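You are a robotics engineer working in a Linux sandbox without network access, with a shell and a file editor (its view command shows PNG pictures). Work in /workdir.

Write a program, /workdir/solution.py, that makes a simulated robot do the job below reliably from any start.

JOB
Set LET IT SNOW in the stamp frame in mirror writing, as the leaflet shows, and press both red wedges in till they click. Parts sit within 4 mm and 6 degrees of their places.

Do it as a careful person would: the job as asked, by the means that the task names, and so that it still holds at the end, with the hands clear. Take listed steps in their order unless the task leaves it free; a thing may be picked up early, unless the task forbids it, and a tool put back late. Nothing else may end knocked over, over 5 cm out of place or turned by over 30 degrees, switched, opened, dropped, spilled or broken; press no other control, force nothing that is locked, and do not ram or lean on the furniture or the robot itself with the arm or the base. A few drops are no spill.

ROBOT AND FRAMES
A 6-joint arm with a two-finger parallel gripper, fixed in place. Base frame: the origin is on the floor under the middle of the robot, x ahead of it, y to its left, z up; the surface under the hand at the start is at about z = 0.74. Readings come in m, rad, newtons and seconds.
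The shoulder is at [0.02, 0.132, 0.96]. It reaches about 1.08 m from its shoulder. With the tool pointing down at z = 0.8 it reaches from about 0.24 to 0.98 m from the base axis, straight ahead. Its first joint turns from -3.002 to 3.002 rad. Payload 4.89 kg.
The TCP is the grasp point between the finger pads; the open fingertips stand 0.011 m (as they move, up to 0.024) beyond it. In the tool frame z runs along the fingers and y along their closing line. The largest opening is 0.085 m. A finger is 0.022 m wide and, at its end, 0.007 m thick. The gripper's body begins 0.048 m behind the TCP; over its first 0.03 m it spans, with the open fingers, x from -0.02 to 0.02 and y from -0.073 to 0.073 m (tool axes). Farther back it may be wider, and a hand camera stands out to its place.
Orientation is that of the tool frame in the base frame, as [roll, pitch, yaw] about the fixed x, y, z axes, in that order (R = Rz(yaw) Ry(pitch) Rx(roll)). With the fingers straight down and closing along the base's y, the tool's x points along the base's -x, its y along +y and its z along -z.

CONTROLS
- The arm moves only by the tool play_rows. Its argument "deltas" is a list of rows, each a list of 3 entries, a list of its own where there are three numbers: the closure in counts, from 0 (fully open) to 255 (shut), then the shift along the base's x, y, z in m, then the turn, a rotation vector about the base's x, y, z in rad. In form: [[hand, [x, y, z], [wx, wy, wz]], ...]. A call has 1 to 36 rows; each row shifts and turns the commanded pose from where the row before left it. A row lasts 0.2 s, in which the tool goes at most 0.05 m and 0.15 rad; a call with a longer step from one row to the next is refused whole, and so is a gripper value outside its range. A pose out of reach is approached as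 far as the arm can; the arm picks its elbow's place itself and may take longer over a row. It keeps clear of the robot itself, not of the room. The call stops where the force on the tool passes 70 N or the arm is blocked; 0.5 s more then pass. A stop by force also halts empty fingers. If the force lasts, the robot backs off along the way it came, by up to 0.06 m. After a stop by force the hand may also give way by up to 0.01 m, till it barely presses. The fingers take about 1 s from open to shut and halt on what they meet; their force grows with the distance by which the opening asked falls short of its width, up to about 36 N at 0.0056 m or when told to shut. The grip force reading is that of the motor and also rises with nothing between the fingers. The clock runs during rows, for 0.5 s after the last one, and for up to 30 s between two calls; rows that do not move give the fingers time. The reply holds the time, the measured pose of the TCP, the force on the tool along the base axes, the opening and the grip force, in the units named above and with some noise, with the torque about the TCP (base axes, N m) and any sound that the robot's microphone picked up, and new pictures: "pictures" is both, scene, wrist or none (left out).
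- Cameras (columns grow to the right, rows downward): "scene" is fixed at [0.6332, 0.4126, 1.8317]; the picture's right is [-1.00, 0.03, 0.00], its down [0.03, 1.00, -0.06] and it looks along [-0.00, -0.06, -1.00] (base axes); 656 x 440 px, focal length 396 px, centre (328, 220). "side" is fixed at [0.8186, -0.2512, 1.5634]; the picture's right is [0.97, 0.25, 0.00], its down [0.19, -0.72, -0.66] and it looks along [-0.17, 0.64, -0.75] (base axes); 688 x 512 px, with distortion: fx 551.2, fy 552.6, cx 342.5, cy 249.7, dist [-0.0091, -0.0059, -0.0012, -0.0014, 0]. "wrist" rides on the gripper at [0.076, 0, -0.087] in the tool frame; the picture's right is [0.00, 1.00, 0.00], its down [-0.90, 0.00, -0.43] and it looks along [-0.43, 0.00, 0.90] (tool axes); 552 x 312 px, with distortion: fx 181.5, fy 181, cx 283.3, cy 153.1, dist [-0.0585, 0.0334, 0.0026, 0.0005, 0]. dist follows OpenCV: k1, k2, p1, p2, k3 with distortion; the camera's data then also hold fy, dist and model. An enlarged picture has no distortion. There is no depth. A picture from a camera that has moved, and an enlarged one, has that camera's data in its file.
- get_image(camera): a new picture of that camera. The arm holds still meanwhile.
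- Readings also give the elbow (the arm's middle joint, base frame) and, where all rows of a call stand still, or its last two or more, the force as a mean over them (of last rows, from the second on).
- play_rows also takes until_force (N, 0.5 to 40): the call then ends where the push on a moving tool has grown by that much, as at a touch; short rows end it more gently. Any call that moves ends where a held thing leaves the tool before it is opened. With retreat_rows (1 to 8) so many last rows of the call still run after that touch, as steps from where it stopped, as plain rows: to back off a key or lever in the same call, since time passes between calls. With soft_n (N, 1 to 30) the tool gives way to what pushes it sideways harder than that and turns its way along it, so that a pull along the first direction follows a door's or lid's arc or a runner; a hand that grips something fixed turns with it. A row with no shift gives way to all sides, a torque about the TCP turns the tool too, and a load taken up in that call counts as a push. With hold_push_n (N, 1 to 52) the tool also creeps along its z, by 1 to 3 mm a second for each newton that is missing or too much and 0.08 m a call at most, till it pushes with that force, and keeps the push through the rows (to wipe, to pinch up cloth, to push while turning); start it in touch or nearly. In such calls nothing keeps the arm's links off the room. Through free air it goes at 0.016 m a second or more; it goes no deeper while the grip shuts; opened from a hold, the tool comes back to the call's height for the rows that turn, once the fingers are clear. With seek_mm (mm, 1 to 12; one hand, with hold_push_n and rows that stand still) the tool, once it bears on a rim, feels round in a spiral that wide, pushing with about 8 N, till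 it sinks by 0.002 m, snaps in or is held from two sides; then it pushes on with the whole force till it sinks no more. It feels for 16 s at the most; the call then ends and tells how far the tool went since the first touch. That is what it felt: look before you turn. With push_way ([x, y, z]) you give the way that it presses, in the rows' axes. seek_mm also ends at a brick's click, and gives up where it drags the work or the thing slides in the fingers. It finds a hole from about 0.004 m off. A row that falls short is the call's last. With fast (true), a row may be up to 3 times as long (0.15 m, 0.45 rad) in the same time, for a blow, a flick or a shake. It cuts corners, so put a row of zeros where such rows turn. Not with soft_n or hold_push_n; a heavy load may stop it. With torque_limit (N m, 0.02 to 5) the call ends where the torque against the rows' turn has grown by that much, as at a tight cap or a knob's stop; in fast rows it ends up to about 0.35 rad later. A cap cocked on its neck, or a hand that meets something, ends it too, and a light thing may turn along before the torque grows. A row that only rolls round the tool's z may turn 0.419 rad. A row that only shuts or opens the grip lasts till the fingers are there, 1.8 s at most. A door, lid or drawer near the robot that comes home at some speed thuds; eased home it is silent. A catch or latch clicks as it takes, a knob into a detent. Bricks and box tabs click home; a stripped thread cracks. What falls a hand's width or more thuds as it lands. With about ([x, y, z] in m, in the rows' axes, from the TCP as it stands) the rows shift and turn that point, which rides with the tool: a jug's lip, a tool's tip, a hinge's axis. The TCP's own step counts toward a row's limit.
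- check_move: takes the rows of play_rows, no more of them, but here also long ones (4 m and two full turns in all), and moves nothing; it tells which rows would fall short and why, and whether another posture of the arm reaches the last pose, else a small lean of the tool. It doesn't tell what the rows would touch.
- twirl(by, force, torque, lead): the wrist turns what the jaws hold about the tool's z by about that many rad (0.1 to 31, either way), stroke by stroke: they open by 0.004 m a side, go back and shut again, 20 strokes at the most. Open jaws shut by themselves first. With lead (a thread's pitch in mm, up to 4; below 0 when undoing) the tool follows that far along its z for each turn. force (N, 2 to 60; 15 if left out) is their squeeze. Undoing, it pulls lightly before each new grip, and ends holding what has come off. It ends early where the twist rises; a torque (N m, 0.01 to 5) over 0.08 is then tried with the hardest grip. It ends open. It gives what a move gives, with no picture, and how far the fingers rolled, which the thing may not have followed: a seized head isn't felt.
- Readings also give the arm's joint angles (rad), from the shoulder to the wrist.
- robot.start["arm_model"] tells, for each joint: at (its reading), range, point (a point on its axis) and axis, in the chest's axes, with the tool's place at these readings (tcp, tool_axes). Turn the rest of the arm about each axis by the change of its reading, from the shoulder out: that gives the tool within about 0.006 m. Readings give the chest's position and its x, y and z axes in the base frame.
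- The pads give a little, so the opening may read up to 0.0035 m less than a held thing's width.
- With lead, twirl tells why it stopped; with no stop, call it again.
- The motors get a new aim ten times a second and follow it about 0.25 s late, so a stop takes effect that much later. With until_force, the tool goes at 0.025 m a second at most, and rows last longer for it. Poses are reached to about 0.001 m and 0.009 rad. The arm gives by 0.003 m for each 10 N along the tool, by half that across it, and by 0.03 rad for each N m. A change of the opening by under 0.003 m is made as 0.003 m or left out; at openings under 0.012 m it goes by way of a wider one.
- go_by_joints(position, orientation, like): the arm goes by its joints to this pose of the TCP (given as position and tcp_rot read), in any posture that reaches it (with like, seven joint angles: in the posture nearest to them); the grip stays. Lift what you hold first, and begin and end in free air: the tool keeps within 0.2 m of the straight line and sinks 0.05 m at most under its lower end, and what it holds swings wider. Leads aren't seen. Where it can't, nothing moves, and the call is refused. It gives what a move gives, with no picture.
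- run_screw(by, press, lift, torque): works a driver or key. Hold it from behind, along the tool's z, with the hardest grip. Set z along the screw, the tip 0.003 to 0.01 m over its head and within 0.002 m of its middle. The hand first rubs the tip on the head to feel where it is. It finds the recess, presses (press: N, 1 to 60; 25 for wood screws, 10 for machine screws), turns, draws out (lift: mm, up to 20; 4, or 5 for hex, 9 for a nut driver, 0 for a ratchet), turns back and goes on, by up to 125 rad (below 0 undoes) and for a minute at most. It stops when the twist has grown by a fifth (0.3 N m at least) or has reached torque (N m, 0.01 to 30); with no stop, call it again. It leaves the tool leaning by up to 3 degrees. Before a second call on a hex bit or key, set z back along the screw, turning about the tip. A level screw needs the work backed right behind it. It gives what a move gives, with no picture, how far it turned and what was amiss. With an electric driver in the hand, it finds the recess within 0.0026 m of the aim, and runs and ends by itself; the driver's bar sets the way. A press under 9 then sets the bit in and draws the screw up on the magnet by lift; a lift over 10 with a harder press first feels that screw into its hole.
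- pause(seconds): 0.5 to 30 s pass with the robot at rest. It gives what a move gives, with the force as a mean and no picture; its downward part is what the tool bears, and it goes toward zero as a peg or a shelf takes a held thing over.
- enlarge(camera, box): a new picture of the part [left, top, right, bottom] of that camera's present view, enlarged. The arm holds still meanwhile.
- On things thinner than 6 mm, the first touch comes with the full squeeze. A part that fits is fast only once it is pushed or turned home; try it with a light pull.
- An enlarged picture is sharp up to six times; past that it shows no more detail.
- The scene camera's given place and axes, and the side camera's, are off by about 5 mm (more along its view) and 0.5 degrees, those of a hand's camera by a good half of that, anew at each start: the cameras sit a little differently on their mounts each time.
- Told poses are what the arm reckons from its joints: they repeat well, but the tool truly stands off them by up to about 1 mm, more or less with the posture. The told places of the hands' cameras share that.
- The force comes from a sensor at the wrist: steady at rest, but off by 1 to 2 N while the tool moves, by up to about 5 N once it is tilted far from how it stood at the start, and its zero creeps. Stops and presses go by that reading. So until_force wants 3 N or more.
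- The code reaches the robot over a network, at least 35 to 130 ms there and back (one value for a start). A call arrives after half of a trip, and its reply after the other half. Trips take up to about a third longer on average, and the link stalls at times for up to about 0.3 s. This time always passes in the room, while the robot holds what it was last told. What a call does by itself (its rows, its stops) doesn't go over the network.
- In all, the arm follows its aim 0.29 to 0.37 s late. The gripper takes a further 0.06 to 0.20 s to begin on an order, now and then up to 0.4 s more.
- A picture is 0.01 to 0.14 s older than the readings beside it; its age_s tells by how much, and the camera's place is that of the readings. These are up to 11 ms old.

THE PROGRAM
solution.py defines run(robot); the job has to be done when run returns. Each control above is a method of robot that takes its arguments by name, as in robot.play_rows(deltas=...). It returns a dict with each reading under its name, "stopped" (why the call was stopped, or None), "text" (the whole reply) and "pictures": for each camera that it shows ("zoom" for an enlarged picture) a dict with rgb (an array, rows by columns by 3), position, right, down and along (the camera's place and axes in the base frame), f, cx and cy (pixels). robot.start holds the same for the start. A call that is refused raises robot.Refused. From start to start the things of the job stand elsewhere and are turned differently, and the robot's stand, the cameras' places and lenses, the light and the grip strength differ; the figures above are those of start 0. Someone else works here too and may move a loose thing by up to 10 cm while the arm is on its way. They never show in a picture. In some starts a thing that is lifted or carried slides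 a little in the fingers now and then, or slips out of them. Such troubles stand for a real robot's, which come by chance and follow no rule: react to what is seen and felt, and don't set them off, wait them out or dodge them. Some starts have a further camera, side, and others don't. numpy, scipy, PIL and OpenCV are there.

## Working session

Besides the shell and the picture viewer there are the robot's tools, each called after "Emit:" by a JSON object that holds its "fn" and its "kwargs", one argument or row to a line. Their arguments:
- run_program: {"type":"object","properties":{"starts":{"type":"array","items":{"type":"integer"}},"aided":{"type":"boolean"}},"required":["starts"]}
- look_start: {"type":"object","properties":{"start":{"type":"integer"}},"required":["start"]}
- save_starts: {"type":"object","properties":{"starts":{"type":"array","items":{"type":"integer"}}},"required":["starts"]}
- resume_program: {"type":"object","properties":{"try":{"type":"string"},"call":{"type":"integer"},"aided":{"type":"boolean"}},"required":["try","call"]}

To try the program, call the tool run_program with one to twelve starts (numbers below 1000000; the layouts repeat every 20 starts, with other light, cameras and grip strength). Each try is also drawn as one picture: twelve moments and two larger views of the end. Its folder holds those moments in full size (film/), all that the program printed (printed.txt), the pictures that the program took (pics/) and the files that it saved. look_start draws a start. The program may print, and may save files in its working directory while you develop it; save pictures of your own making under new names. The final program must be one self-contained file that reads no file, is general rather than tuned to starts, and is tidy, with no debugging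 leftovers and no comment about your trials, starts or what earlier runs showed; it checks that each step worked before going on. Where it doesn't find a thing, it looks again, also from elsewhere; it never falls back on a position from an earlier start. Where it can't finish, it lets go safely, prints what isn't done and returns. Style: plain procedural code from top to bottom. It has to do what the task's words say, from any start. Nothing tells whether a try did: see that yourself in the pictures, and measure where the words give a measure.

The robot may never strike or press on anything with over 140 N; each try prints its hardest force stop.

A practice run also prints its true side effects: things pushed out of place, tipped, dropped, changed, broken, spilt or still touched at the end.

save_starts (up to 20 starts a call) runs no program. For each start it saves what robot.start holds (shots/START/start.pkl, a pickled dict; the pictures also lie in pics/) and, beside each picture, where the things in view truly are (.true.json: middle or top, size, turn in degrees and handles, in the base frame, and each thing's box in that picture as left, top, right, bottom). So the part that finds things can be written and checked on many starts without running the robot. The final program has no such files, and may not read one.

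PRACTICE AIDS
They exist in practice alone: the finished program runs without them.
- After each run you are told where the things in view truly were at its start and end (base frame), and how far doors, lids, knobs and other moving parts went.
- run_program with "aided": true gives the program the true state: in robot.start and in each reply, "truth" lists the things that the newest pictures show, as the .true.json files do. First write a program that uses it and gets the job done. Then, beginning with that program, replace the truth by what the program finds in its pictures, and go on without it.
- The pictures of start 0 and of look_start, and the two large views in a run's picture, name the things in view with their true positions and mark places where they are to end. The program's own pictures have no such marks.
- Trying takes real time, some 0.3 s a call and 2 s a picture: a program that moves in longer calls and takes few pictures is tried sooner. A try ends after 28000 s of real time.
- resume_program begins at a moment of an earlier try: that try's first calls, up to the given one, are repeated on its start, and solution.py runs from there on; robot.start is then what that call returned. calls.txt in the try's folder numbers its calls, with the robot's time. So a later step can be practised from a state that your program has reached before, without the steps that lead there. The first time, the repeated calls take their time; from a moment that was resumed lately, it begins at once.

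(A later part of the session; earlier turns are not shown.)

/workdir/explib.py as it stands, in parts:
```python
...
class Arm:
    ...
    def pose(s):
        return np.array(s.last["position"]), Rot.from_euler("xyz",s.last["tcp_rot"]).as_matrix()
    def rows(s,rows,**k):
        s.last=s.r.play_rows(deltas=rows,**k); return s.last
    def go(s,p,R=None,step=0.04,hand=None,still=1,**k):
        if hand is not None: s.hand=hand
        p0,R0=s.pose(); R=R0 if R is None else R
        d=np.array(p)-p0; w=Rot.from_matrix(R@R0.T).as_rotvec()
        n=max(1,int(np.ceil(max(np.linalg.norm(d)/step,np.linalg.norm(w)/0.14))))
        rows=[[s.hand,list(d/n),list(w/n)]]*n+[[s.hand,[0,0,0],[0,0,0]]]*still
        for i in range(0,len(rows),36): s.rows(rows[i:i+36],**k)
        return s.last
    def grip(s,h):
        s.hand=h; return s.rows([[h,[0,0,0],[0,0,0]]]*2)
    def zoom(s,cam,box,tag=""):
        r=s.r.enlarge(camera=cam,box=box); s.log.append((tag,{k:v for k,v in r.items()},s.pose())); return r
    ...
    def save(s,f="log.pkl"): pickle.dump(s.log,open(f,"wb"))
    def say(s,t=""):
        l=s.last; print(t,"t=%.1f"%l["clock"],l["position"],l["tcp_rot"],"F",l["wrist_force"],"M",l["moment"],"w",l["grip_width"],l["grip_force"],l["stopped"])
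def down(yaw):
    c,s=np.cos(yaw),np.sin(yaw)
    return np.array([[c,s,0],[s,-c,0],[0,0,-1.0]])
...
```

View /workdir/pics/a.png

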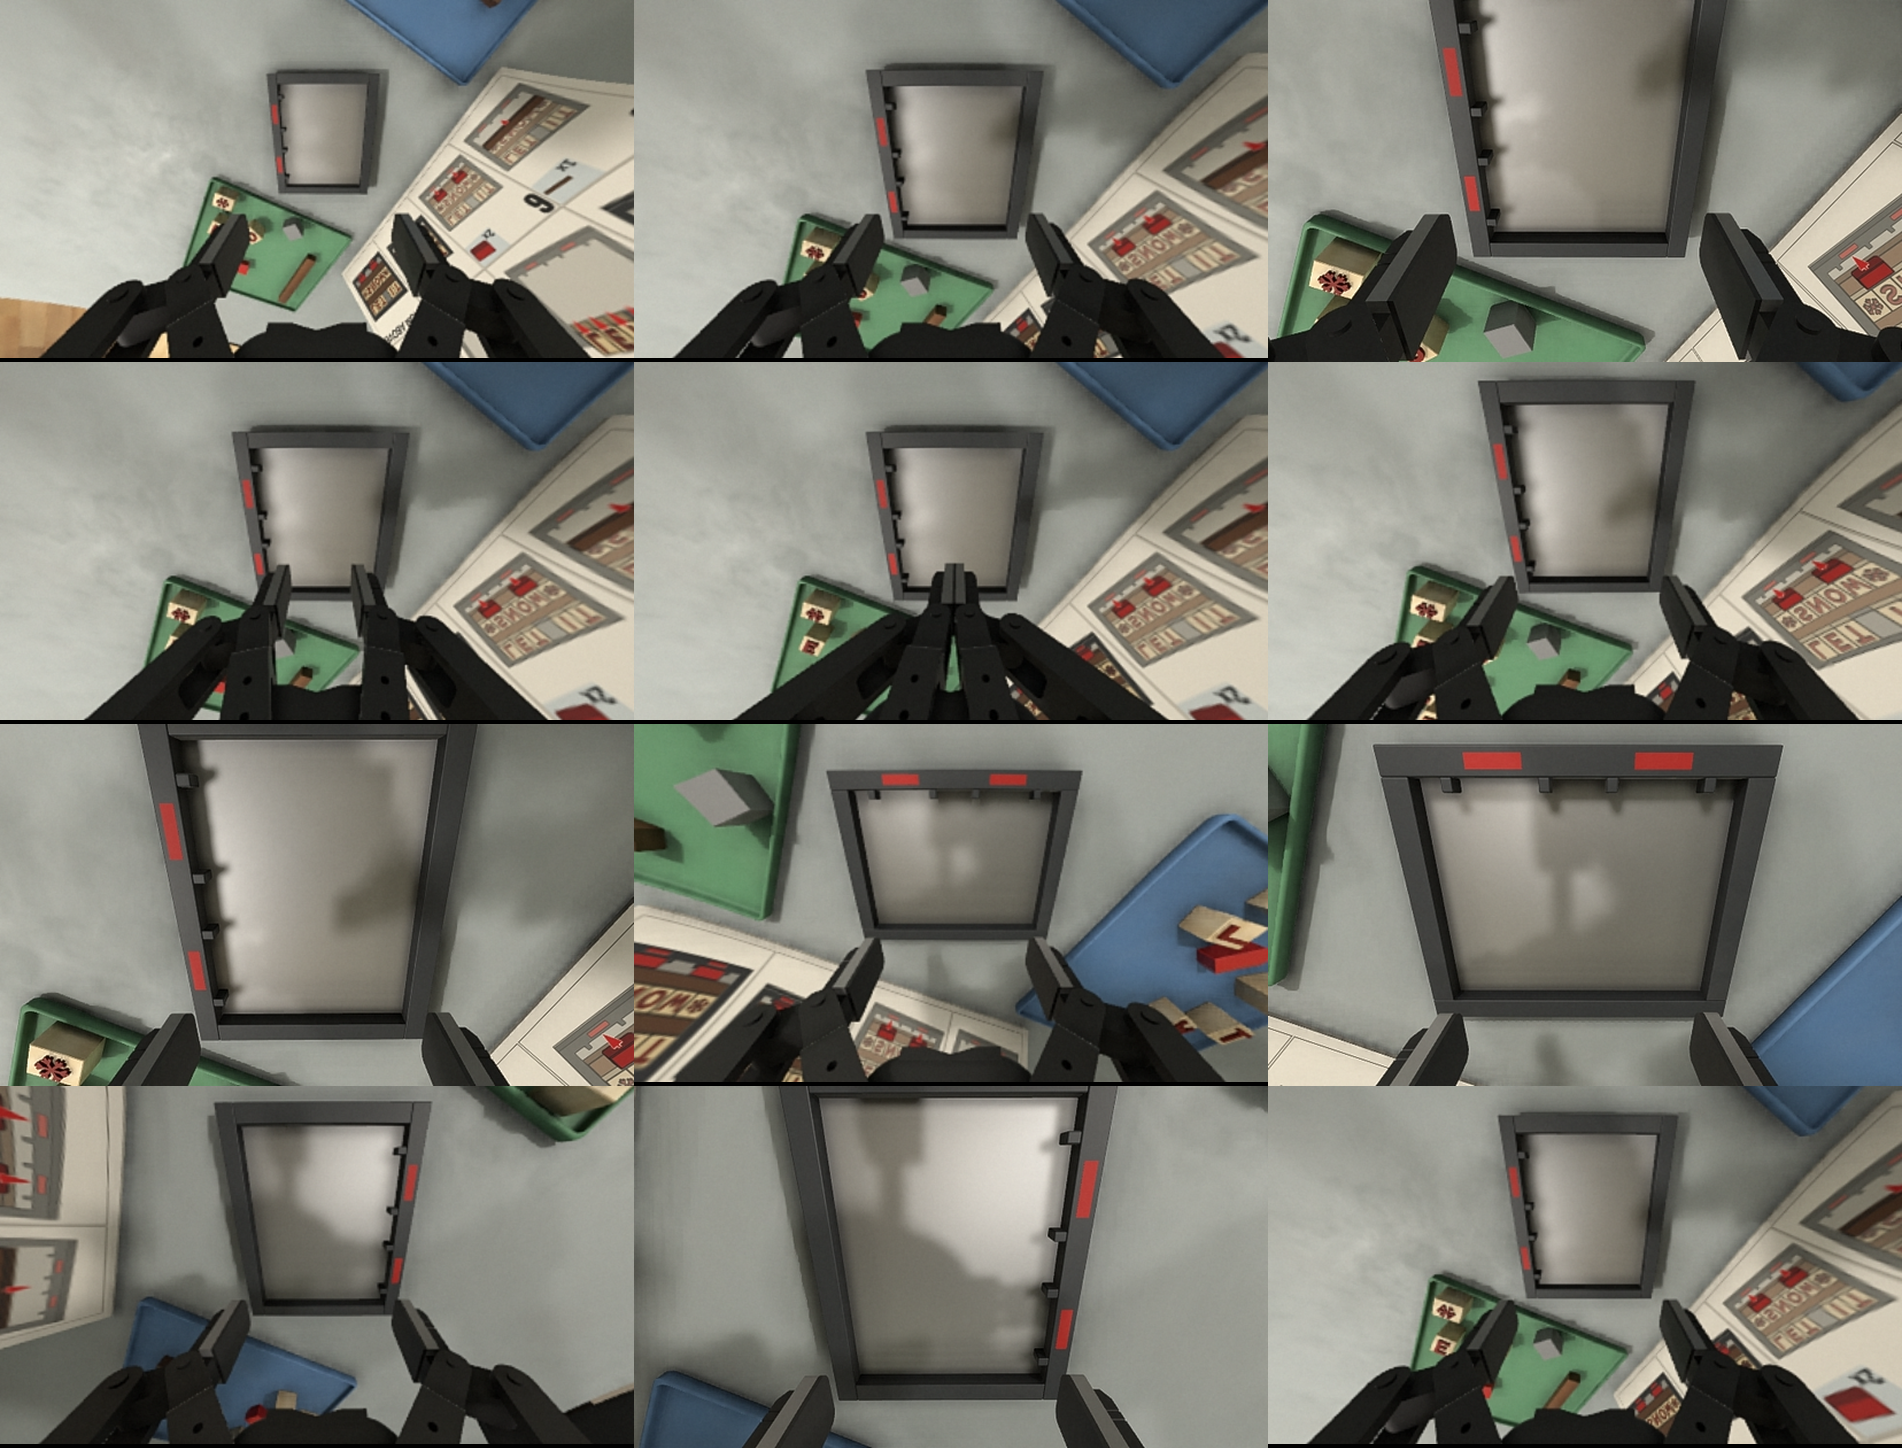

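```bash
cd /workdir; cat > v1.py <<'E'
import pickle,numpy as np,cv2,json
L=pickle.load(open('runs/004_start1/log.pkl','rb'))
def proj(c,P):
    d=P-c['position']; z=d@c['along']
    return np.stack([c['cx']+c['f']*(d@c['right'])/z,c['cy']+c['f']*(d@c['down'])/z],-1)
def rect(c,ctr,yaw,z,w,h,res):
    u=(np.arange(int(w/res))+.5)*res-w/2; v=-((np.arange(int(h/res))+.5)*res-h/2)
    U,V=np.meshgrid(u,v);cs,sn=np.cos(yaw),np.sin(yaw)
    P=np.stack([ctr[0]+cs*U-sn*V,ctr[1]+sn*U+cs*V,0*U+z],-1)
    m=proj(c,P).astype(np.float32)
    return cv2.remap(c['rgb'],m[...,0]-.5,m[...,1]-.5,cv2.INTER_CUBIC)
Z=[(r['pictures']['zoom'],p) for t,r,p in L if 'zoom' in r['pictures']]
for c,p in Z:
    print({k:v for k,v in c.items() if k!='rgb'}, p[1].T@(c['position']-p[0]))
ims=[rect(c,[0.612,-0.171],np.radians(-62),0.758,0.19,0.16,0.0002) for c,p in (Z[2],Z[5])]
cv2.imwrite('pics/a.png',np.hstack(ims)[...,::-1])
for i in range(20):
    d=pickle.load(open(f'shots/{i}/start.pkl','rb'))
    T=json.load(open(f'shots/{i}/pics/000_scene.true.json'))['things']
    a=d['arm_model']['point'][0]; w=d['pictures']['wrist']
    r=sorted([(round(float(np.hypot(t['centre'][0]-a[0],t['centre'][1]-a[1])),3),t['name']) for t in T])
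    from scipy.spatial.transform import Rotation as Rot
    R=Rot.from_euler('xyz',d['tcp_rot']).as_matrix()
    print(i,a,r[-2:],w['rgb'].shape,w['f'],w['cx'],w['cy'],np.round(R.T@(w['position']-d['position']),4),np.round(R.T@w['along'],3), d['pictures']['scene']['rgb'].shape)
E
python3 v1.py
```

```text
{'position': array([ 0.5764, -0.1024,  0.9353]), 'right': array([ 0.8808,  0.4736, -0.0012]), 'down': array([ 0.4272, -0.7931,  0.4341]), 'along': array([ 0.2046, -0.3828, -0.9009]), 'f': 309.4, 'cx': 276.6, 'cy': 128.2, 'age_s': 0.038} [ 0.0773902   0.00069646 -0.08601147]
{'position': array([ 0.5901, -0.1294,  0.9162]), 'right': array([0.8838, 0.4678, 0.0044]), 'down': array([ 0.4211, -0.7995,  0.4283]), 'along': array([ 0.204 , -0.3767, -0.9036]), 'f': 281.9, 'cx': 276.8, 'cy': 198.7, 'age_s': 0.038} [ 0.07768644  0.00076624 -0.08614186]
{'position': array([ 0.5707, -0.1917,  0.9162]), 'right': array([-0.4715,  0.8818, -0.0024]), 'down': array([0.796 , 0.4267, 0.4295]), 'along': array([ 0.3797,  0.2005, -0.9031]), 'f': 281.9, 'cx': 276.8, 'cy': 198.7, 'age_s': 0.025} [ 0.07561685  0.00113985 -0.08640192]
{'position': array([ 0.634 , -0.21  ,  0.9165]), 'right': array([-8.836e-01, -4.682e-01,  1.000e-04]), 'down': array([-0.4236,  0.7996,  0.4257]), 'along': array([-0.1994,  0.376 , -0.9049]), 'f': 281.9, 'cx': 276.8, 'cy': 198.7, 'age_s': 0.025} [ 0.07537203 -0.00055269 -0.08622391]
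{'position': array([ 0.59  , -0.1277,  0.9459]), 'right': array([8.804e-01, 4.741e-01, 2.000e-04]), 'down': array([ 0.427 , -0.7931,  0.4344]), 'along': array([ 0.2061, -0.3823, -0.9008]), 'f': 281.9, 'cx': 276.8, 'cy': 198.7, 'age_s': 0.045} [ 0.07708702  0.00065456 -0.08608614]
{'position': array([ 0.5697, -0.1905,  0.9464]), 'right': array([-0.4658,  0.8848, -0.0053]), 'down': array([0.7971, 0.4223, 0.4317]), 'along': array([ 0.3841,  0.1969, -0.9021]), 'f': 281.9, 'cx': 276.8, 'cy': 198.7, 'age_s': 0.032} [ 0.07561568  0.00103051 -0.08605851]
{'position': array([ 0.6344, -0.2111,  0.9463]), 'right': array([-0.8817, -0.4719, -0.0021]), 'down': array([-0.4272,  0.7962,  0.4284]), 'along': array([-0.2005,  0.3787, -0.9035]), 'f': 281.9, 'cx': 276.8, 'cy': 198.7, 'age_s': 0.042} [ 0.07526149 -0.00082731 -0.08624844]
0 [0.06, 0.0, 0.0] [(0.877, 'letter i stamp'), (0.925, 'spacing bar')] (312, 552, 3) 181.5 283.3 153.1 [ 0.0766 -0.0012 -0.086 ] [-0.431  0.001  0.902] (440, 656, 3)
1 [0.06, 0.0, 0.0] [(0.724, 'letter i stamp'), (0.783, 'spacing bar')] (312, 552, 3) 181.5 283.3 153.1 [ 0.0763  0.0014 -0.086 ] [-0.431  0.001  0.902] (440, 656, 3)
2 [0.06, 0.0, 0.0] [(0.9, 'spacing bar'), (0.901, 'spacing bar')] (312, 552, 3) 181.5 283.3 153.1 [ 0.0777  0.001  -0.086 ] [-0.432  0.     0.902] (440, 656, 3)
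3 [0.06, 0.0, 0.0] [(0.796, 'letter e stamp'), (0.817, 'spacing bar')] (312, 552, 3) 181.5 283.3 153.1 [ 0.0757  0.0012 -0.0844] [-0.43   0.003  0.903] (440, 656, 3)
4 [0.06, 0.0, 0.0] [(0.848, 'spacing bar'), (0.888, 'spacing bar')] (312, 552, 3) 181.5 283.3 153.1 [ 0.0756  0.001  -0.086 ] [-0.43   0.001  0.903] (440, 656, 3)
5 [0.06, 0.0, 0.0] [(0.819, 'letter e stamp'), (0.9, 'spacing bar')] (312, 552, 3) 181.5 283.3 153.1 [ 0.0771  0.0015 -0.086 ] [-0.43   0.001  0.903] (440, 656, 3)
6 [0.06, 0.0, 0.0] [(0.845, 'spacing bar'), (0.864, 'spacing bar')] (312, 552, 3) 181.5 283.3 153.1 [ 0.0752 -0.0002 -0.0862] [-0.43  -0.     0.903] (440, 656, 3)
7 [0.06, 0.0, 0.0] [(0.865, 'letter i stamp'), (0.901, 'spacing bar')] (312, 552, 3) 181.5 283.3 153.1 [ 0.0748  0.0006 -0.0862] [-0.431 -0.     0.902] (440, 656, 3)
8 [0.06, 0.0, 0.0] [(0.797, 'spacing bar'), (0.813, 'spacing bar')] (312, 552, 3) 181.5 283.3 153.1 [ 0.0765 -0.0009 -0.0863] [-0.432  0.     0.902] (440, 656, 3)
9 [0.06, 0.0, 0.0] [(0.803, 'letter e stamp'), (0.844, 'spacing bar')] (312, 552, 3) 181.5 283.3 153.1 [ 0.0776 -0.0008 -0.0857] [-0.431 -0.001  0.902] (440, 656, 3)
10 [0.06, 0.0, 0.0] [(0.873, 'letter e stamp'), (0.932, 'letter i stamp')] (312, 552, 3) 181.5 283.3 153.1 [ 0.077  -0.0005 -0.0862] [-0.429 -0.001  0.903] (440, 656, 3)
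11 [0.06, 0.0, 0.0] [(0.8, 'letter e stamp'), (0.813, 'spacing bar')] (312, 552, 3) 181.5 283.3 153.1 [ 0.0769 -0.0006 -0.0859] [-0.43   0.     0.903] (440, 656, 3)
12 [0.06, 0.0, 0.0] [(0.873, 'letter e stamp'), (0.895, 'spacing bar')] (312, 552, 3) 181.5 283.3 153.1 [ 0.0764  0.0013 -0.0862] [-0.432  0.001  0.902] (440, 656, 3)
13 [0.06, 0.0, 0.0] [(0.819, 'blank spacer'), (0.822, 'spacing bar')] (312, 552, 3) 181.5 283.3 153.1 [ 0.0759 -0.0009 -0.0856] [-0.429  0.001  0.903] (440, 656, 3)
14 [0.06, 0.0, 0.0] [(0.747, 'spacing bar'), (0.757, 'snowflake stamp')] (312, 552, 3) 181.5 283.3 153.1 [ 0.0766 -0.0008 -0.0862] [-0.432  0.     0.902] (440, 656, 3)
15 [0.06, 0.0, 0.0] [(0.91, 'blank spacer'), (0.925, 'spacing bar')] (312, 552, 3) 181.5 283.3 153.1 [ 0.0765 -0.0013 -0.0863] [-0.431  0.     0.902] (440, 656, 3)
16 [0.06, 0.0, 0.0] [(0.88, 'spacing bar'), (0.93, 'spacing bar')] (312, 552, 3) 181.5 283.3 153.1 [ 0.0774 -0.0012 -0.0861] [-0.43   0.002  0.903] (440, 656, 3)
17 [0.06, 0.0, 0.0] [(0.84, 'letter e stamp'), (0.846, 'spacing bar')] (312, 552, 3) 181.5 283.3 153.1 [ 0.077  -0.0008 -0.0864] [-0.431 -0.002  0.902] (440, 656, 3)
18 [0.06, 0.0, 0.0] [(0.829, 'letter s stamp'), (0.883, 'spacing bar')] (312, 552, 3) 181.5 283.3 153.1 [ 0.0755 -0.0003 -0.0864] [-0.43  -0.002  0.903] (440, 656, 3)
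19 [0.06, 0.0, 0.0] [(0.865, 'letter e stamp'), (0.89, 'spacing bar')] (312, 552, 3) 181.5 283.3 153.1 [ 0.0759  0.001  -0.0864] [-0.43   0.001  0.903] (440, 656, 3)
```

View /workdir/pics/a.png

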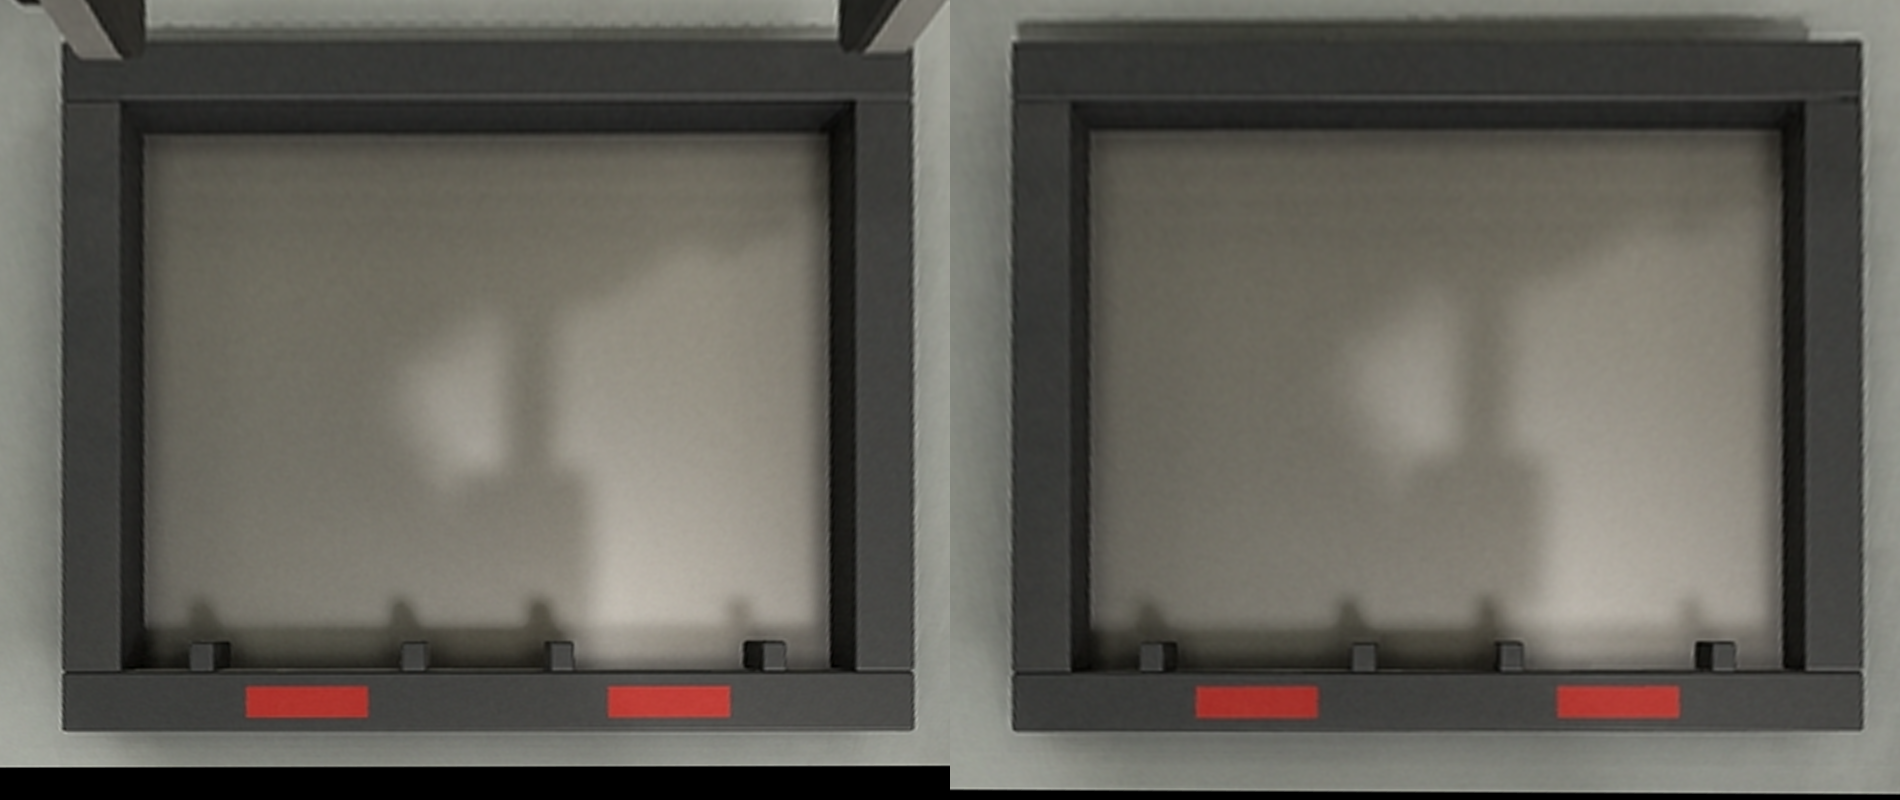

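```bash
cd /workdir; cat >> explib.py <<'E'
def look_at(a,P,half,tag="",cam="wrist"):
    c=a.camdata()
    d=np.array(P)-c["position"]; z=d@c["along"]
    u=c["cx"]+c["f"]*(d@c["right"])/z; v=c["cy"]+c["f"]*(d@c["down"])/z
    h=c["f"]*half/z; w=h*552/312
    return a.zoom("wrist",[int(u-w),int(v-h),int(u+w),int(v+h)],tag)
def camdata(s):
    p,R=s.pose()
    return dict(position=p+R@[0.0763,0,-0.086],right=R@[0,1,0],down=R@[-.9023,0,-.4311],along=R@[-.4311,0,.9023],f=181.5,cx=283.3,cy=153.1)
Arm.camdata=camdata
E
cat > e2.py <<'E'
def run(robot):
    a=Arm(robot)
    tr=robot.start["truth"]
    p=np.array([0.47,-0.12,0.80]); R=down(np.pi)
    a.go(p+[0,0,.1],R); a.go(p,R); a.say("at")
    Z=[0,0,0]
    for d in [[0.0003,0,0]]*5+[[-0.0003,0,0]]*5+[[0,0.001,0]]*3+[[0,-0.001,0]]*3+[[0,0,0.0005]]*3+[Z]*2:
        a.rows([[0,d,Z]]); a.say(d)
    for w in [[0.002,0,0]]*3+[[0,0,0.002]]*3+[[0,0,-0.002]]*3:
        a.rows([[0,Z,w]]); a.say(w)
    for k in range(4):
        a.go(p,R,still=0); a.say("servo")
    for h in (0,60,120,150,170,200,225,255):
        a.grip(h)
        a.go([p[0],p[1],0.768],R)
        a.rows([[h,[0,0,-0.001],Z]]*25,until_force=3); a.say("touch %d"%h)
        a.rows([[h,Z,Z]]*3); a.say("   ")
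        if h==0: print(a.last["text"])
        a.go([p[0],p[1],0.775],R)
    f=np.array([0.612,-0.171]); fy=np.radians(-62); ex=np.array([np.cos(fy),np.sin(fy),0]); ey=np.array([-ex[1],ex[0],0])
    R=down(fy+np.pi)
    a.go([p[0],p[1],0.82],R); a.go([*f,0.82],R); a.go([*f,0.775],R)
    a.rows([[255,[0,0,-0.001],Z]]*25,until_force=3); a.say("plate")
    a.rows([[255,Z,Z]]*3); a.say("   ")
    a.go(np.array([*f,0.772])+ex*0.058,R)
    for k in range(16):
        a.rows([[255,list(ex*0.0005),Z]]+[[255,Z,Z]]*3); a.say("push %.4f"%((a.pose()[0]-[*f,0])@ex))
    a.go(np.array([*f,0.772])+ex*0.055,R); a.go([*f,0.86],R); a.grip(0)
    for t in tr[1:]+[dict(name="w2",centre=[0.572,-0.455,0.753],foot_top_z=[0,0.761])]:
        c=np.array(t["centre"]); top=np.array([c[0],c[1],t["foot_top_z"][1]])
        R=down(np.pi)
        a.go(np.array([c[0],c[1],0.86]),R)
        a.go(np.array([c[0],c[1],0.82])-R[:,0]*0.076,R)
        look_at(a,top,0.022 if "bar" not in t["name"] else 0.05,t)
        a.go(a.pose()[0]+[0,0,0.04],R)
    a.save()
E
cat explib.py e2.py > solution.py
```

```text
(no output)
```

Emit:
{"fn": "run_program", "kwargs": {
  "starts": [1],
  "aided": true
}}

```text
start 1: the program crashed; ended at 209 s after 152 calls; force stops 0; side effects: none; picture: runs/005_start1/film.png
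truly, at the start (base frame, m): stamp frame middle [0.612, -0.171, 0.749], turned -62.0 degrees; letter l stamp middle [0.547, 0.061, 0.759], turned 11.0 degrees; letter e stamp middle [0.526, -0.384, 0.759], turned 175.0 degrees; letter t stamp middle [0.632, 0.178, 0.759], turned 84.0 degrees; blank spacer middle [0.639, -0.33, 0.757], turned -131.0 degrees; letter i stamp middle [0.559, -0.524, 0.759], turned -101.0 degrees; letter t stamp middle [0.578, 0.173, 0.759], turned 144.0 degrees; snowflake stamp middle [0.504, 0.086, 0.759], turned 89.0 degrees; letter s stamp middle [0.538, -0.48, 0.759], turned -102.0 degrees; letter n stamp middle [0.523, 0.162, 0.759], turned -106.0 degrees; letter o stamp middle [0.581, -0.369, 0.759], turned 62.0 degrees; letter w stamp middle [0.653, 0.129, 0.759], turned 76.0 degrees; snowflake stamp middle [0.52, -0.326, 0.759], turned -88.0 degrees; spacing bar middle [0.698, 0.125, 0.752], turned -92.0 degrees; spacing bar middle [0.699, -0.453, 0.752], turned -90.0 degrees; locking wedge middle [0.565, 0.111, 0.753], turned -36.0 degrees
truly, at the end (base frame, m): stamp frame middle [0.612, -0.171, 0.749], turned -62.0 degrees; letter l stamp middle [0.547, 0.061, 0.759], turned 11.0 degrees; letter e stamp middle [0.526, -0.384, 0.759], turned 175.0 degrees; letter t stamp middle [0.632, 0.178, 0.759], turned 84.0 degrees; blank spacer middle [0.639, -0.33, 0.757], turned -131.0 degrees; letter i stamp middle [0.559, -0.524, 0.759], turned -101.0 degrees; letter t stamp middle [0.578, 0.173, 0.759], turned 144.0 degrees; snowflake stamp middle [0.504, 0.086, 0.759], turned 89.0 degrees; letter s stamp middle [0.538, -0.48, 0.759], turned -102.0 degrees; letter n stamp middle [0.523, 0.162, 0.759], turned -106.0 degrees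; letter o stamp middle [0.581, -0.369, 0.759], turned 62.0 degrees; letter w stamp middle [0.653, 0.129, 0.759], turned 76.0 degrees; snowflake stamp middle [0.52, -0.326, 0.759], turned -88.0 degrees; spacing bar middle [0.698, 0.125, 0.752], turned -92.0 degrees; spacing bar middle [0.699, -0.453, 0.752], turned -90.0 degrees; locking wedge middle [0.565, 0.111, 0.753], turned -36.0 degrees
0 27.5 None
push 0.0599 t=108.5 [0.6402, -0.2238, 0.7717] [-3.138, 0.002, 2.063] F [0.3, 0.0, -0.4] M [0.01, 0.05, -0.02] w 0.0 27.2 None
push 0.0605 t=110.0 [0.6411, -0.2241, 0.7717] [-3.138, 0.002, 2.063] F [0.2, 0.2, 0.0] M [-0.04, 0.03, -0.02] w 0.0 27.2 None
push 0.0612 t=111.5 [0.6405, -0.2252, 0.7717] [-3.138, 0.002, 2.063] F [-0.2, 0.0, -0.2] M [-0.01, -0.03, 0.0] w 0.0 27.7 None
push 0.0612 t=113.0 [0.6405, -0.2252, 0.7717] [-3.138, 0.002, 2.063] F [-0.3, -0.1, -0.2] M [0.01, -0.04, 0.0] w 0.0 27.7 None
push 0.0620 t=114.4 [0.6412, -0.2257, 0.7717] [-3.138, 0.002, 2.063] F [-0.1, 0.3, 0.2] M [-0.06, -0.02, 0.0] w 0.0 27.7 None
push 0.0620 t=115.9 [0.6412, -0.2257, 0.7717] [-3.138, 0.002, 2.063] F [-0.1, 0.4, 0.1] M [-0.07, -0.02, 0.0] w 0.0 27.1 None
push 0.0620 t=117.4 [0.6412, -0.2257, 0.7717] [-3.138, 0.002, 2.063] F [0.0, 0.1, 0.1] M [-0.03, 0.0, 0.0] w 0.0 27.9 None
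push 0.0629 t=118.9 [0.6418, -0.2264, 0.7718] [-3.138, 0.0, 2.063] F [-0.4, 2.0, -0.1] M [0.01, 0.02, -0.01] w 0.0 27.3 None
push 0.0629 t=120.3 [0.6418, -0.2264, 0.7718] [-3.138, 0.0, 2.063] F [-0.5, 2.2, -0.3] M [0.0, 0.01, -0.01] w 0.0 27.1 None
push 0.0629 t=121.8 [0.6418, -0.2264, 0.7718] [-3.138, -0.002, 2.063] F [-1.5, 5.0, 0.3] M [-0.01, 0.02, -0.02] w 0.0 28.2 None
push 0.0629 t=123.3 [0.6418, -0.2264, 0.7718] [-3.138, -0.002, 2.063] F [-1.6, 5.0, 0.3] M [-0.01, 0.02, -0.03] w 0.0 27.8 None
push 0.0630 t=124.8 [0.6418, -0.2265, 0.7718] [-3.138, -0.004, 2.063] F [-3.8, 6.2, 1.2] M [0.04, 0.09, -0.04] w 0.0 27.4 None
Traceback (most recent call last):
  File "solution.py", line 74, in run
    look_at(a,top,0.022 if "bar" not in t["name"] else 0.05,t)
    ~~~~~~~^^^^^^^^^^^^^^^^^^^^^^^^^^^^^^^^^^^^^^^^^^^^^^^^^^^
  File "solution.py", line 36, in look_at
    return a.zoom("wrist",[int(u-w),int(v-h),int(u+w),int(v+h)],tag)
           ~~~~~~^^^^^^^^^^^^^^^^^^^^^^^^^^^^^^^^^^^^^^^^^^^^^^^^^^^
  File "solution.py", line 21, in zoom
    r=s.r.enlarge(camera=cam,box=box); s.log.append((tag,{k:v for k,v in r.items()},s.pose())); return r
Refused: -2 is not a number from 0 to 312
```

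```bash
cd /workdir; cut -c1-170 runs/005_start1/printed.txt | head -76 | sed 's/ M \[[^]]*\]//'
```

```text
at t=4.7 [0.4695, -0.1192, 0.8001] [3.14, 0.0, -3.136] F [0.5, 0.0, 0.5] w 0.0851 0.0 None
[0.0003, 0, 0] t=5.6 [0.4695, -0.1192, 0.8001] [-3.141, 0.0, -3.136] F [0.4, 0.1, 0.4] w 0.0851 0.0 None
[0.0003, 0, 0] t=6.5 [0.4702, -0.1197, 0.8002] [-3.141, 0.0, -3.136] F [0.2, 0.1, 0.4] w 0.0851 0.0 None
[0.0003, 0, 0] t=7.3 [0.4702, -0.1197, 0.8002] [-3.141, 0.0, -3.136] F [0.3, 0.1, 0.1] w 0.0851 0.0 None
[0.0003, 0, 0] t=8.2 [0.4702, -0.1197, 0.8002] [-3.141, 0.0, -3.136] F [0.1, 0.1, 0.2] w 0.0851 0.1 None
[0.0003, 0, 0] t=9.1 [0.4715, -0.1192, 0.8003] [-3.141, 0.0, -3.136] F [0.1, 0.1, 0.1] w 0.0851 0.1 None
[-0.0003, 0, 0] t=10.0 [0.4715, -0.1193, 0.8003] [-3.141, 0.0, -3.136] F [0.0, 0.1, -0.1] w 0.0851 0.1 None
[-0.0003, 0, 0] t=10.8 [0.4707, -0.1189, 0.8002] [-3.141, 0.0, -3.136] F [0.0, 0.0, 0.2] w 0.0851 0.0 None
[-0.0003, 0, 0] t=11.7 [0.4701, -0.1196, 0.8005] [3.14, 0.0, -3.136] F [0.1, -0.3, 0.2] w 0.0851 0.1 None
[-0.0003, 0, 0] t=12.6 [0.4701, -0.1196, 0.8005] [-3.141, 0.0, -3.136] F [0.0, -0.1, 0.2] w 0.0851 0.0 None
[-0.0003, 0, 0] t=13.5 [0.4694, -0.1193, 0.8003] [-3.141, 0.0, -3.136] F [0.3, -0.2, 0.1] w 0.0851 0.2 None
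[0, 0.001, 0] t=14.3 [0.4698, -0.1183, 0.8003] [-3.141, 0.0, -3.136] F [0.1, -0.3, 0.0] w 0.0851 0.0 None
[0, 0.001, 0] t=15.2 [0.4696, -0.1169, 0.8002] [-3.141, 0.0, -3.136] F [0.0, -0.3, -0.1] w 0.0851 0.0 None
[0, 0.001, 0] t=16.1 [0.47, -0.1161, 0.8003] [-3.141, 0.0, -3.136] F [-0.1, -0.4, 0.0] w 0.0851 0.1 None
[0, -0.001, 0] t=17.0 [0.4693, -0.1171, 0.8003] [3.14, 0.0, -3.136] F [-0.1, -0.6, -0.2] w 0.0851 0.1 None
[0, -0.001, 0] t=17.8 [0.4698, -0.1185, 0.8003] [3.14, 0.0, -3.136] F [0.0, 0.1, -0.1] w 0.0851 0.1 None
[0, -0.001, 0] t=18.7 [0.4695, -0.1194, 0.8003] [3.14, 0.0, -3.136] F [-0.1, -0.1, -0.2] w 0.0851 0.0 None
[0, 0, 0.0005] t=19.6 [0.4695, -0.1193, 0.8003] [-3.141, 0.0, -3.136] F [-0.1, -0.1, -0.2] w 0.0851 0.0 None
[0, 0, 0.0005] t=20.5 [0.4693, -0.1194, 0.8014] [-3.141, 0.0, -3.136] F [0.1, -0.2, -0.2] w 0.0851 0.1 None
[0, 0, 0.0005] t=21.3 [0.4693, -0.1194, 0.8014] [-3.141, 0.0, -3.136] F [0.2, 0.0, -0.2] w 0.0851 0.1 None
[0, 0, 0] t=22.2 [0.4693, -0.1194, 0.8014] [-3.141, 0.0, -3.136] F [0.2, -0.1, -0.1] w 0.0851 0.0 None
[0, 0, 0] t=23.1 [0.4693, -0.1194, 0.8014] [-3.141, 0.0, -3.136] F [0.3, 0.0, -0.1] w 0.0851 0.0 None
[0.002, 0, 0] t=24.0 [0.4693, -0.1194, 0.8014] [-3.141, 0.0, -3.136] F [0.2, -0.3, 0.0] w 0.0851 0.1 None
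[0.002, 0, 0] t=24.8 [0.4693, -0.1194, 0.8014] [-3.141, 0.0, -3.136] F [0.5, -0.1, -0.3] w 0.0851 0.0 None
[0.002, 0, 0] t=25.7 [0.4693, -0.1194, 0.8014] [-3.141, 0.0, -3.136] F [0.3, 0.1, -0.5] w 0.0851 0.0 None
[0, 0, 0.002] t=26.6 [0.4693, -0.1194, 0.8014] [-3.141, 0.0, -3.136] F [0.1, -0.3, -0.3] w 0.0851 0.1 None
[0, 0, 0.002] t=27.4 [0.4693, -0.1194, 0.8014] [-3.141, 0.0, -3.136] F [0.1, -0.1, -0.1] w 0.0851 0.0 None
[0, 0, 0.002] t=28.3 [0.4693, -0.1194, 0.8014] [-3.141, 0.0, -3.136] F [0.2, 0.0, 0.0] w 0.0851 0.0 None
[0, 0, -0.002] t=29.2 [0.4693, -0.1194, 0.8014] [-3.141, 0.0, -3.136] F [0.3, 0.1, -0.1] w 0.0851 0.0 None
[0, 0, -0.002] t=30.1 [0.4693, -0.1194, 0.8014] [-3.141, 0.0, -3.136] F [0.2, -0.2, -0.3] w 0.0851 0.0 None
[0, 0, -0.002] t=30.9 [0.4693, -0.1194, 0.8014] [-3.141, 0.0, -3.136] F [0.0, -0.3, -0.3] w 0.0851 0.0 None
servo t=31.8 [0.4701, -0.1198, 0.8005] [-3.142, 0.0, 3.138] F [0.0, -0.1, -0.1] w 0.0851 0.1 None
servo t=32.7 [0.4701, -0.1198, 0.8004] [-3.142, 0.0, 3.138] F [0.2, 0.1, 0.0] w 0.0851 0.0 None
servo t=33.6 [0.4702, -0.1196, 0.7993] [3.141, 0.001, -3.136] F [0.5, -0.1, 0.4] w 0.0851 0.0 None
servo t=34.5 [0.4696, -0.1206, 0.8003] [3.14, 0.001, -3.136] F [0.2, 0.0, 0.0] w 0.0851 0.1 None
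touch 0 t=40.9 [0.4704, -0.1198, 0.7511] [3.141, 0.0, 3.138] F [0.0, -0.2, 1.2] w 0.0851 0.2 stopped in row 19: the force on the tool changed by as 
    t=42.2 [0.4704, -0.1198, 0.7511] [3.141, 0.0, 3.138] F [0.2, -0.4, 0.7] w 0.0851 0.1 None
clock: 42.2
position: [0.4704, -0.1198, 0.7511]
tcp_rot: [3.141, 0.0, 3.138]
wrist_force: [0.2, -0.4, 0.7]
mean force: [0.09, -0.31, 0.78]
moment: [0.04, 0.04, 0.0]
grip_width: 0.0851
grip_force: 0.1
joint angles: [-0.604, 0.375, 0.0, 2.374, 2.749, 1.571, -0.6]
elbow: [0.192, -0.0829, 1.355]
joints allow a turn about the tool's z of: [3.665, -2.443]
chest position: [0.0001, 0.0001, 0.96]
chest axes: [[1.0, 0.0, 0.0], [0.0, 1.0, 0.0], [0.0, 0.0, 1.0]]
touch 60 t=48.6 [0.4704, -0.12, 0.7579] [3.141, 0.0, 3.138] F [0.1, -0.2, 0.5] w 0.0652 0.1 stopped in row 12: the force on the tool changed by as m
    t=49.9 [0.4704, -0.12, 0.7579] [3.141, 0.0, 3.138] F [0.3, -0.6, 0.6] w 0.0652 0.1 None
touch 120 t=55.8 [0.4696, -0.1193, 0.7619] [3.142, 0.0, -3.136] F [-0.1, 0.2, 0.6] w 0.0452 0.1 stopped in row 8: the force on the tool changed by a
    t=57.0 [0.4696, -0.1193, 0.7619] [3.142, 0.0, -3.136] F [0.1, -0.3, -0.1] w 0.0452 0.1 None
touch 150 t=62.4 [0.4705, -0.12, 0.7631] [-3.142, 0.0, 3.138] F [0.2, -0.1, 0.6] w 0.0352 0.1 stopped in row 7: the force on the tool changed by as 
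    t=63.7 [0.4705, -0.12, 0.7631] [-3.142, 0.0, 3.138] F [0.2, -0.2, 0.5] w 0.0352 0.0 None
touch 170 t=69.2 [0.4698, -0.1199, 0.764] [3.141, 0.0, 3.138] F [0.1, 0.2, 0.2] w 0.0283 0.2 stopped in row 6: the force on the tool changed by as 
    t=70.4 [0.4698, -0.12, 0.764] [3.141, 0.0, 3.138] F [0.3, 0.1, -0.3] w 0.0283 0.0 None
touch 200 t=75.5 [0.4701, -0.12, 0.7647] [-3.141, 0.0, -3.136] F [0.1, 0.3, 0.3] w 0.0184 0.1 stopped in row 5: the force on the tool changed by as m
    t=76.8 [0.4701, -0.12, 0.7646] [-3.141, 0.0, -3.136] F [0.0, 0.2, 0.4] w 0.0184 0.0 None
touch 225 t=82.0 [0.4703, -0.1201, 0.7647] [-3.141, 0.0, 3.138] F [0.5, -0.1, 0.0] w 0.0104 0.0 stopped in row 5: the force on the tool changed by a
    t=83.3 [0.4703, -0.1202, 0.7647] [-3.141, 0.0, 3.138] F [0.4, -0.1, 0.1] w 0.0104 0.1 None
touch 255 t=88.9 [0.4705, -0.1201, 0.7642] [3.142, 0.0, -3.137] F [-0.1, -0.2, 0.8] w 0.0 27.5 stopped in row 7: the force on the tool changed by as 
    t=90.2 [0.4706, -0.1202, 0.7642] [3.142, 0.0, -3.137] F [0.2, -0.2, 0.5] w 0.0 27.3 None
plate t=98.7 [0.6113, -0.1715, 0.7704] [3.138, -0.005, 2.054] F [0.3, 0.0, 0.6] w 0.0 27.4 stopped in row 7: the force on the tool changed by as much 
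    t=99.9 [0.6114, -0.1715, 0.7704] [3.138, -0.005, 2.054] F [0.3, 0.0, 0.7] w 0.0 27.6 None
push 0.0582 t=102.7 [0.6397, -0.2222, 0.7716] [-3.138, 0.002, 2.063] F [0.3, -0.4, -0.3] w 0.0 27.7 None
push 0.0582 t=104.1 [0.6397, -0.2222, 0.7716] [-3.138, 0.002, 2.063] F [0.1, -0.4, -0.5] w 0.0 27.5 None
push 0.0599 t=105.6 [0.6402, -0.2238, 0.7717] [-3.138, 0.002, 2.063] F [0.2, -0.2, -0.3] w 0.0 27.6 None
push 0.0599 t=107.1 [0.6402, -0.2238, 0.7717] [-3.138, 0.002, 2.063] F [0.2, -0.1, -0.3] w 0.0 27.5 None
push 0.0599 t=108.5 [0.6402, -0.2238, 0.7717] [-3.138, 0.002, 2.063] F [0.3, 0.0, -0.4] w 0.0 27.2 None
push 0.0605 t=110.0 [0.6411, -0.2241, 0.7717] [-3.138, 0.002, 2.063] F [0.2, 0.2, 0.0] w 0.0 27.2 None
push 0.0612 t=111.5 [0.6405, -0.2252, 0.7717] [-3.138, 0.002, 2.063] F [-0.2, 0.0, -0.2] w 0.0 27.7 None
push 0.0612 t=113.0 [0.6405, -0.2252, 0.7717] [-3.138, 0.002, 2.063] F [-0.3, -0.1, -0.2] w 0.0 27.7 None
push 0.0620 t=114.4 [0.6412, -0.2257, 0.7717] [-3.138, 0.002, 2.063] F [-0.1, 0.3, 0.2] w 0.0 27.7 None
push 0.0620 t=115.9 [0.6412, -0.2257, 0.7717] [-3.138, 0.002, 2.063] F [-0.1, 0.4, 0.1] w 0.0 27.1 None
```

```bash
cd /workdir; sed -i 's/return a.zoom("wrist",\[int(u-w),int(v-h),int(u+w),int(v+h)\],tag)/return a.zoom("wrist",[max(0,int(u-w)),max(0,int(v-h)),min(552,int(u+w)),min(312,int(v+h))],tag)/' explib.py
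cat > e3.py <<'E'
def run(robot):
    a=Arm(robot)
    tr=robot.start["truth"]
    Z=[0,0,0]
    rng=np.random.default_rng(0)
    out=[]
    cp,cR=a.pose()
    def cmd(p,R):
        nonlocal cp,cR
        d=np.array(p)-cp; w=Rot.from_matrix(R@cR.T).as_rotvec()
        n=max(1,int(np.ceil(max(np.linalg.norm(d)/0.04,np.linalg.norm(w)/0.14))))
        a.rows([[0,list(d/n),list(w/n)]]*n+[[0,Z,Z]]); cp,cR=np.array(p),R
        out.append((cp,cR,*a.pose(),a.last["joint angles"]))
    for base,yaw in (([0.47,-0.12,0.86],np.pi),([0.55,0.25,0.86],2.0)):
        for k in range(40):
            cmd(np.array(base)+rng.uniform(-1,1,3)*0.002,Rot.from_rotvec(rng.uniform(-1,1,3)*0.015*(k>20)).as_matrix()@down(yaw))
    pickle.dump(out,open("lat.pkl","wb"))
    for t in tr[1:]+[dict(name="w2",centre=[0.572,-0.45,0.753],foot_top_z=[0,0.761])]:
        c=np.array(t["centre"]); top=np.array([c[0],c[1],t["foot_top_z"][1]])
        R=down(np.pi) if c[1]>0 else down(np.pi*0.75)
        if c[0]>0.65: R=down(np.pi/2 if c[1]<0 else -np.pi/2)
        a.go(np.array([c[0],c[1],0.86])-R[:,0]*0.076,R)
        a.go(np.array([c[0],c[1],0.82])-R[:,0]*0.076,R)
        look_at(a,top,0.022 if "bar" not in t["name"] else 0.07,t)
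        if t["name"] in ("w2","locking wedge"):
            for yw in (0,1,2,3):
                R=down(np.radians(-36 if t["name"]!="w2" else 17)+yw*np.pi/2+(0 if yw<3 else -2*np.pi))
                if np.abs(Rot.from_matrix(R@down(np.pi).T).as_rotvec()[2])>2.3: continue
                a.go(a.pose()[0],down(np.pi))
                a.go(np.array([c[0],c[1],0.82])+R[:,0]*0.04,R)
                look_at(a,c,0.022,t)
            a.go(a.pose()[0],down(np.pi))
        a.go(a.pose()[0]+[0,0,0.04],down(np.pi))
    a.save()
E
cat explib.py e3.py > solution.py
```

```text
(no output)
```

Emit:
{"fn": "run_program", "kwargs": {
  "starts": [1],
  "aided": true
}}

```text
start 1: the program ran to its end; ended at 241 s after 164 calls; force stops 0; side effects: none; picture: runs/006_start1/film.png
truly, at the start (base frame, m): stamp frame middle [0.612, -0.171, 0.749], turned -62.0 degrees; letter l stamp middle [0.547, 0.061, 0.759], turned 11.0 degrees; letter e stamp middle [0.526, -0.384, 0.759], turned 175.0 degrees; letter t stamp middle [0.632, 0.178, 0.759], turned 84.0 degrees; blank spacer middle [0.639, -0.33, 0.757], turned -131.0 degrees; letter i stamp middle [0.559, -0.524, 0.759], turned -101.0 degrees; letter t stamp middle [0.578, 0.173, 0.759], turned 144.0 degrees; snowflake stamp middle [0.504, 0.086, 0.759], turned 89.0 degrees; letter s stamp middle [0.538, -0.48, 0.759], turned -102.0 degrees; letter n stamp middle [0.523, 0.162, 0.759], turned -106.0 degrees; letter o stamp middle [0.581, -0.369, 0.759], turned 62.0 degrees; letter w stamp middle [0.653, 0.129, 0.759], turned 76.0 degrees; snowflake stamp middle [0.52, -0.326, 0.759], turned -88.0 degrees; spacing bar middle [0.698, 0.125, 0.752], turned -92.0 degrees; spacing bar middle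 [0.699, -0.453, 0.752], turned -90.0 degrees; locking wedge middle [0.565, 0.111, 0.753], turned -36.0 degrees
truly, at the end (base frame, m): stamp frame middle [0.612, -0.171, 0.749], turned -62.0 degrees; letter l stamp middle [0.547, 0.061, 0.759], turned 11.0 degrees; letter e stamp middle [0.526, -0.384, 0.759], turned 175.0 degrees; letter t stamp middle [0.632, 0.178, 0.759], turned 84.0 degrees; blank spacer middle [0.639, -0.33, 0.757], turned -131.0 degrees; letter i stamp middle [0.559, -0.524, 0.759], turned -101.0 degrees; letter t stamp middle [0.578, 0.173, 0.759], turned 144.0 degrees; snowflake stamp middle [0.504, 0.086, 0.759], turned 89.0 degrees; letter s stamp middle [0.538, -0.48, 0.759], turned -102.0 degrees; letter n stamp middle [0.523, 0.162, 0.759], turned -106.0 degrees; letter o stamp middle [0.581, -0.369, 0.759], turned 62.0 degrees; letter w stamp middle [0.653, 0.129, 0.759], turned 76.0 degrees; snowflake stamp middle [0.52, -0.326, 0.759], turned -88.0 degrees; spacing bar middle [0.698, 0.125, 0.752], turned -92.0 degrees; spacing bar middle [0.699, -0.453, 0.752], turned -90.0 degrees; locking wedge middle [0.565, 0.111, 0.753], turned -36.0 degrees
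```

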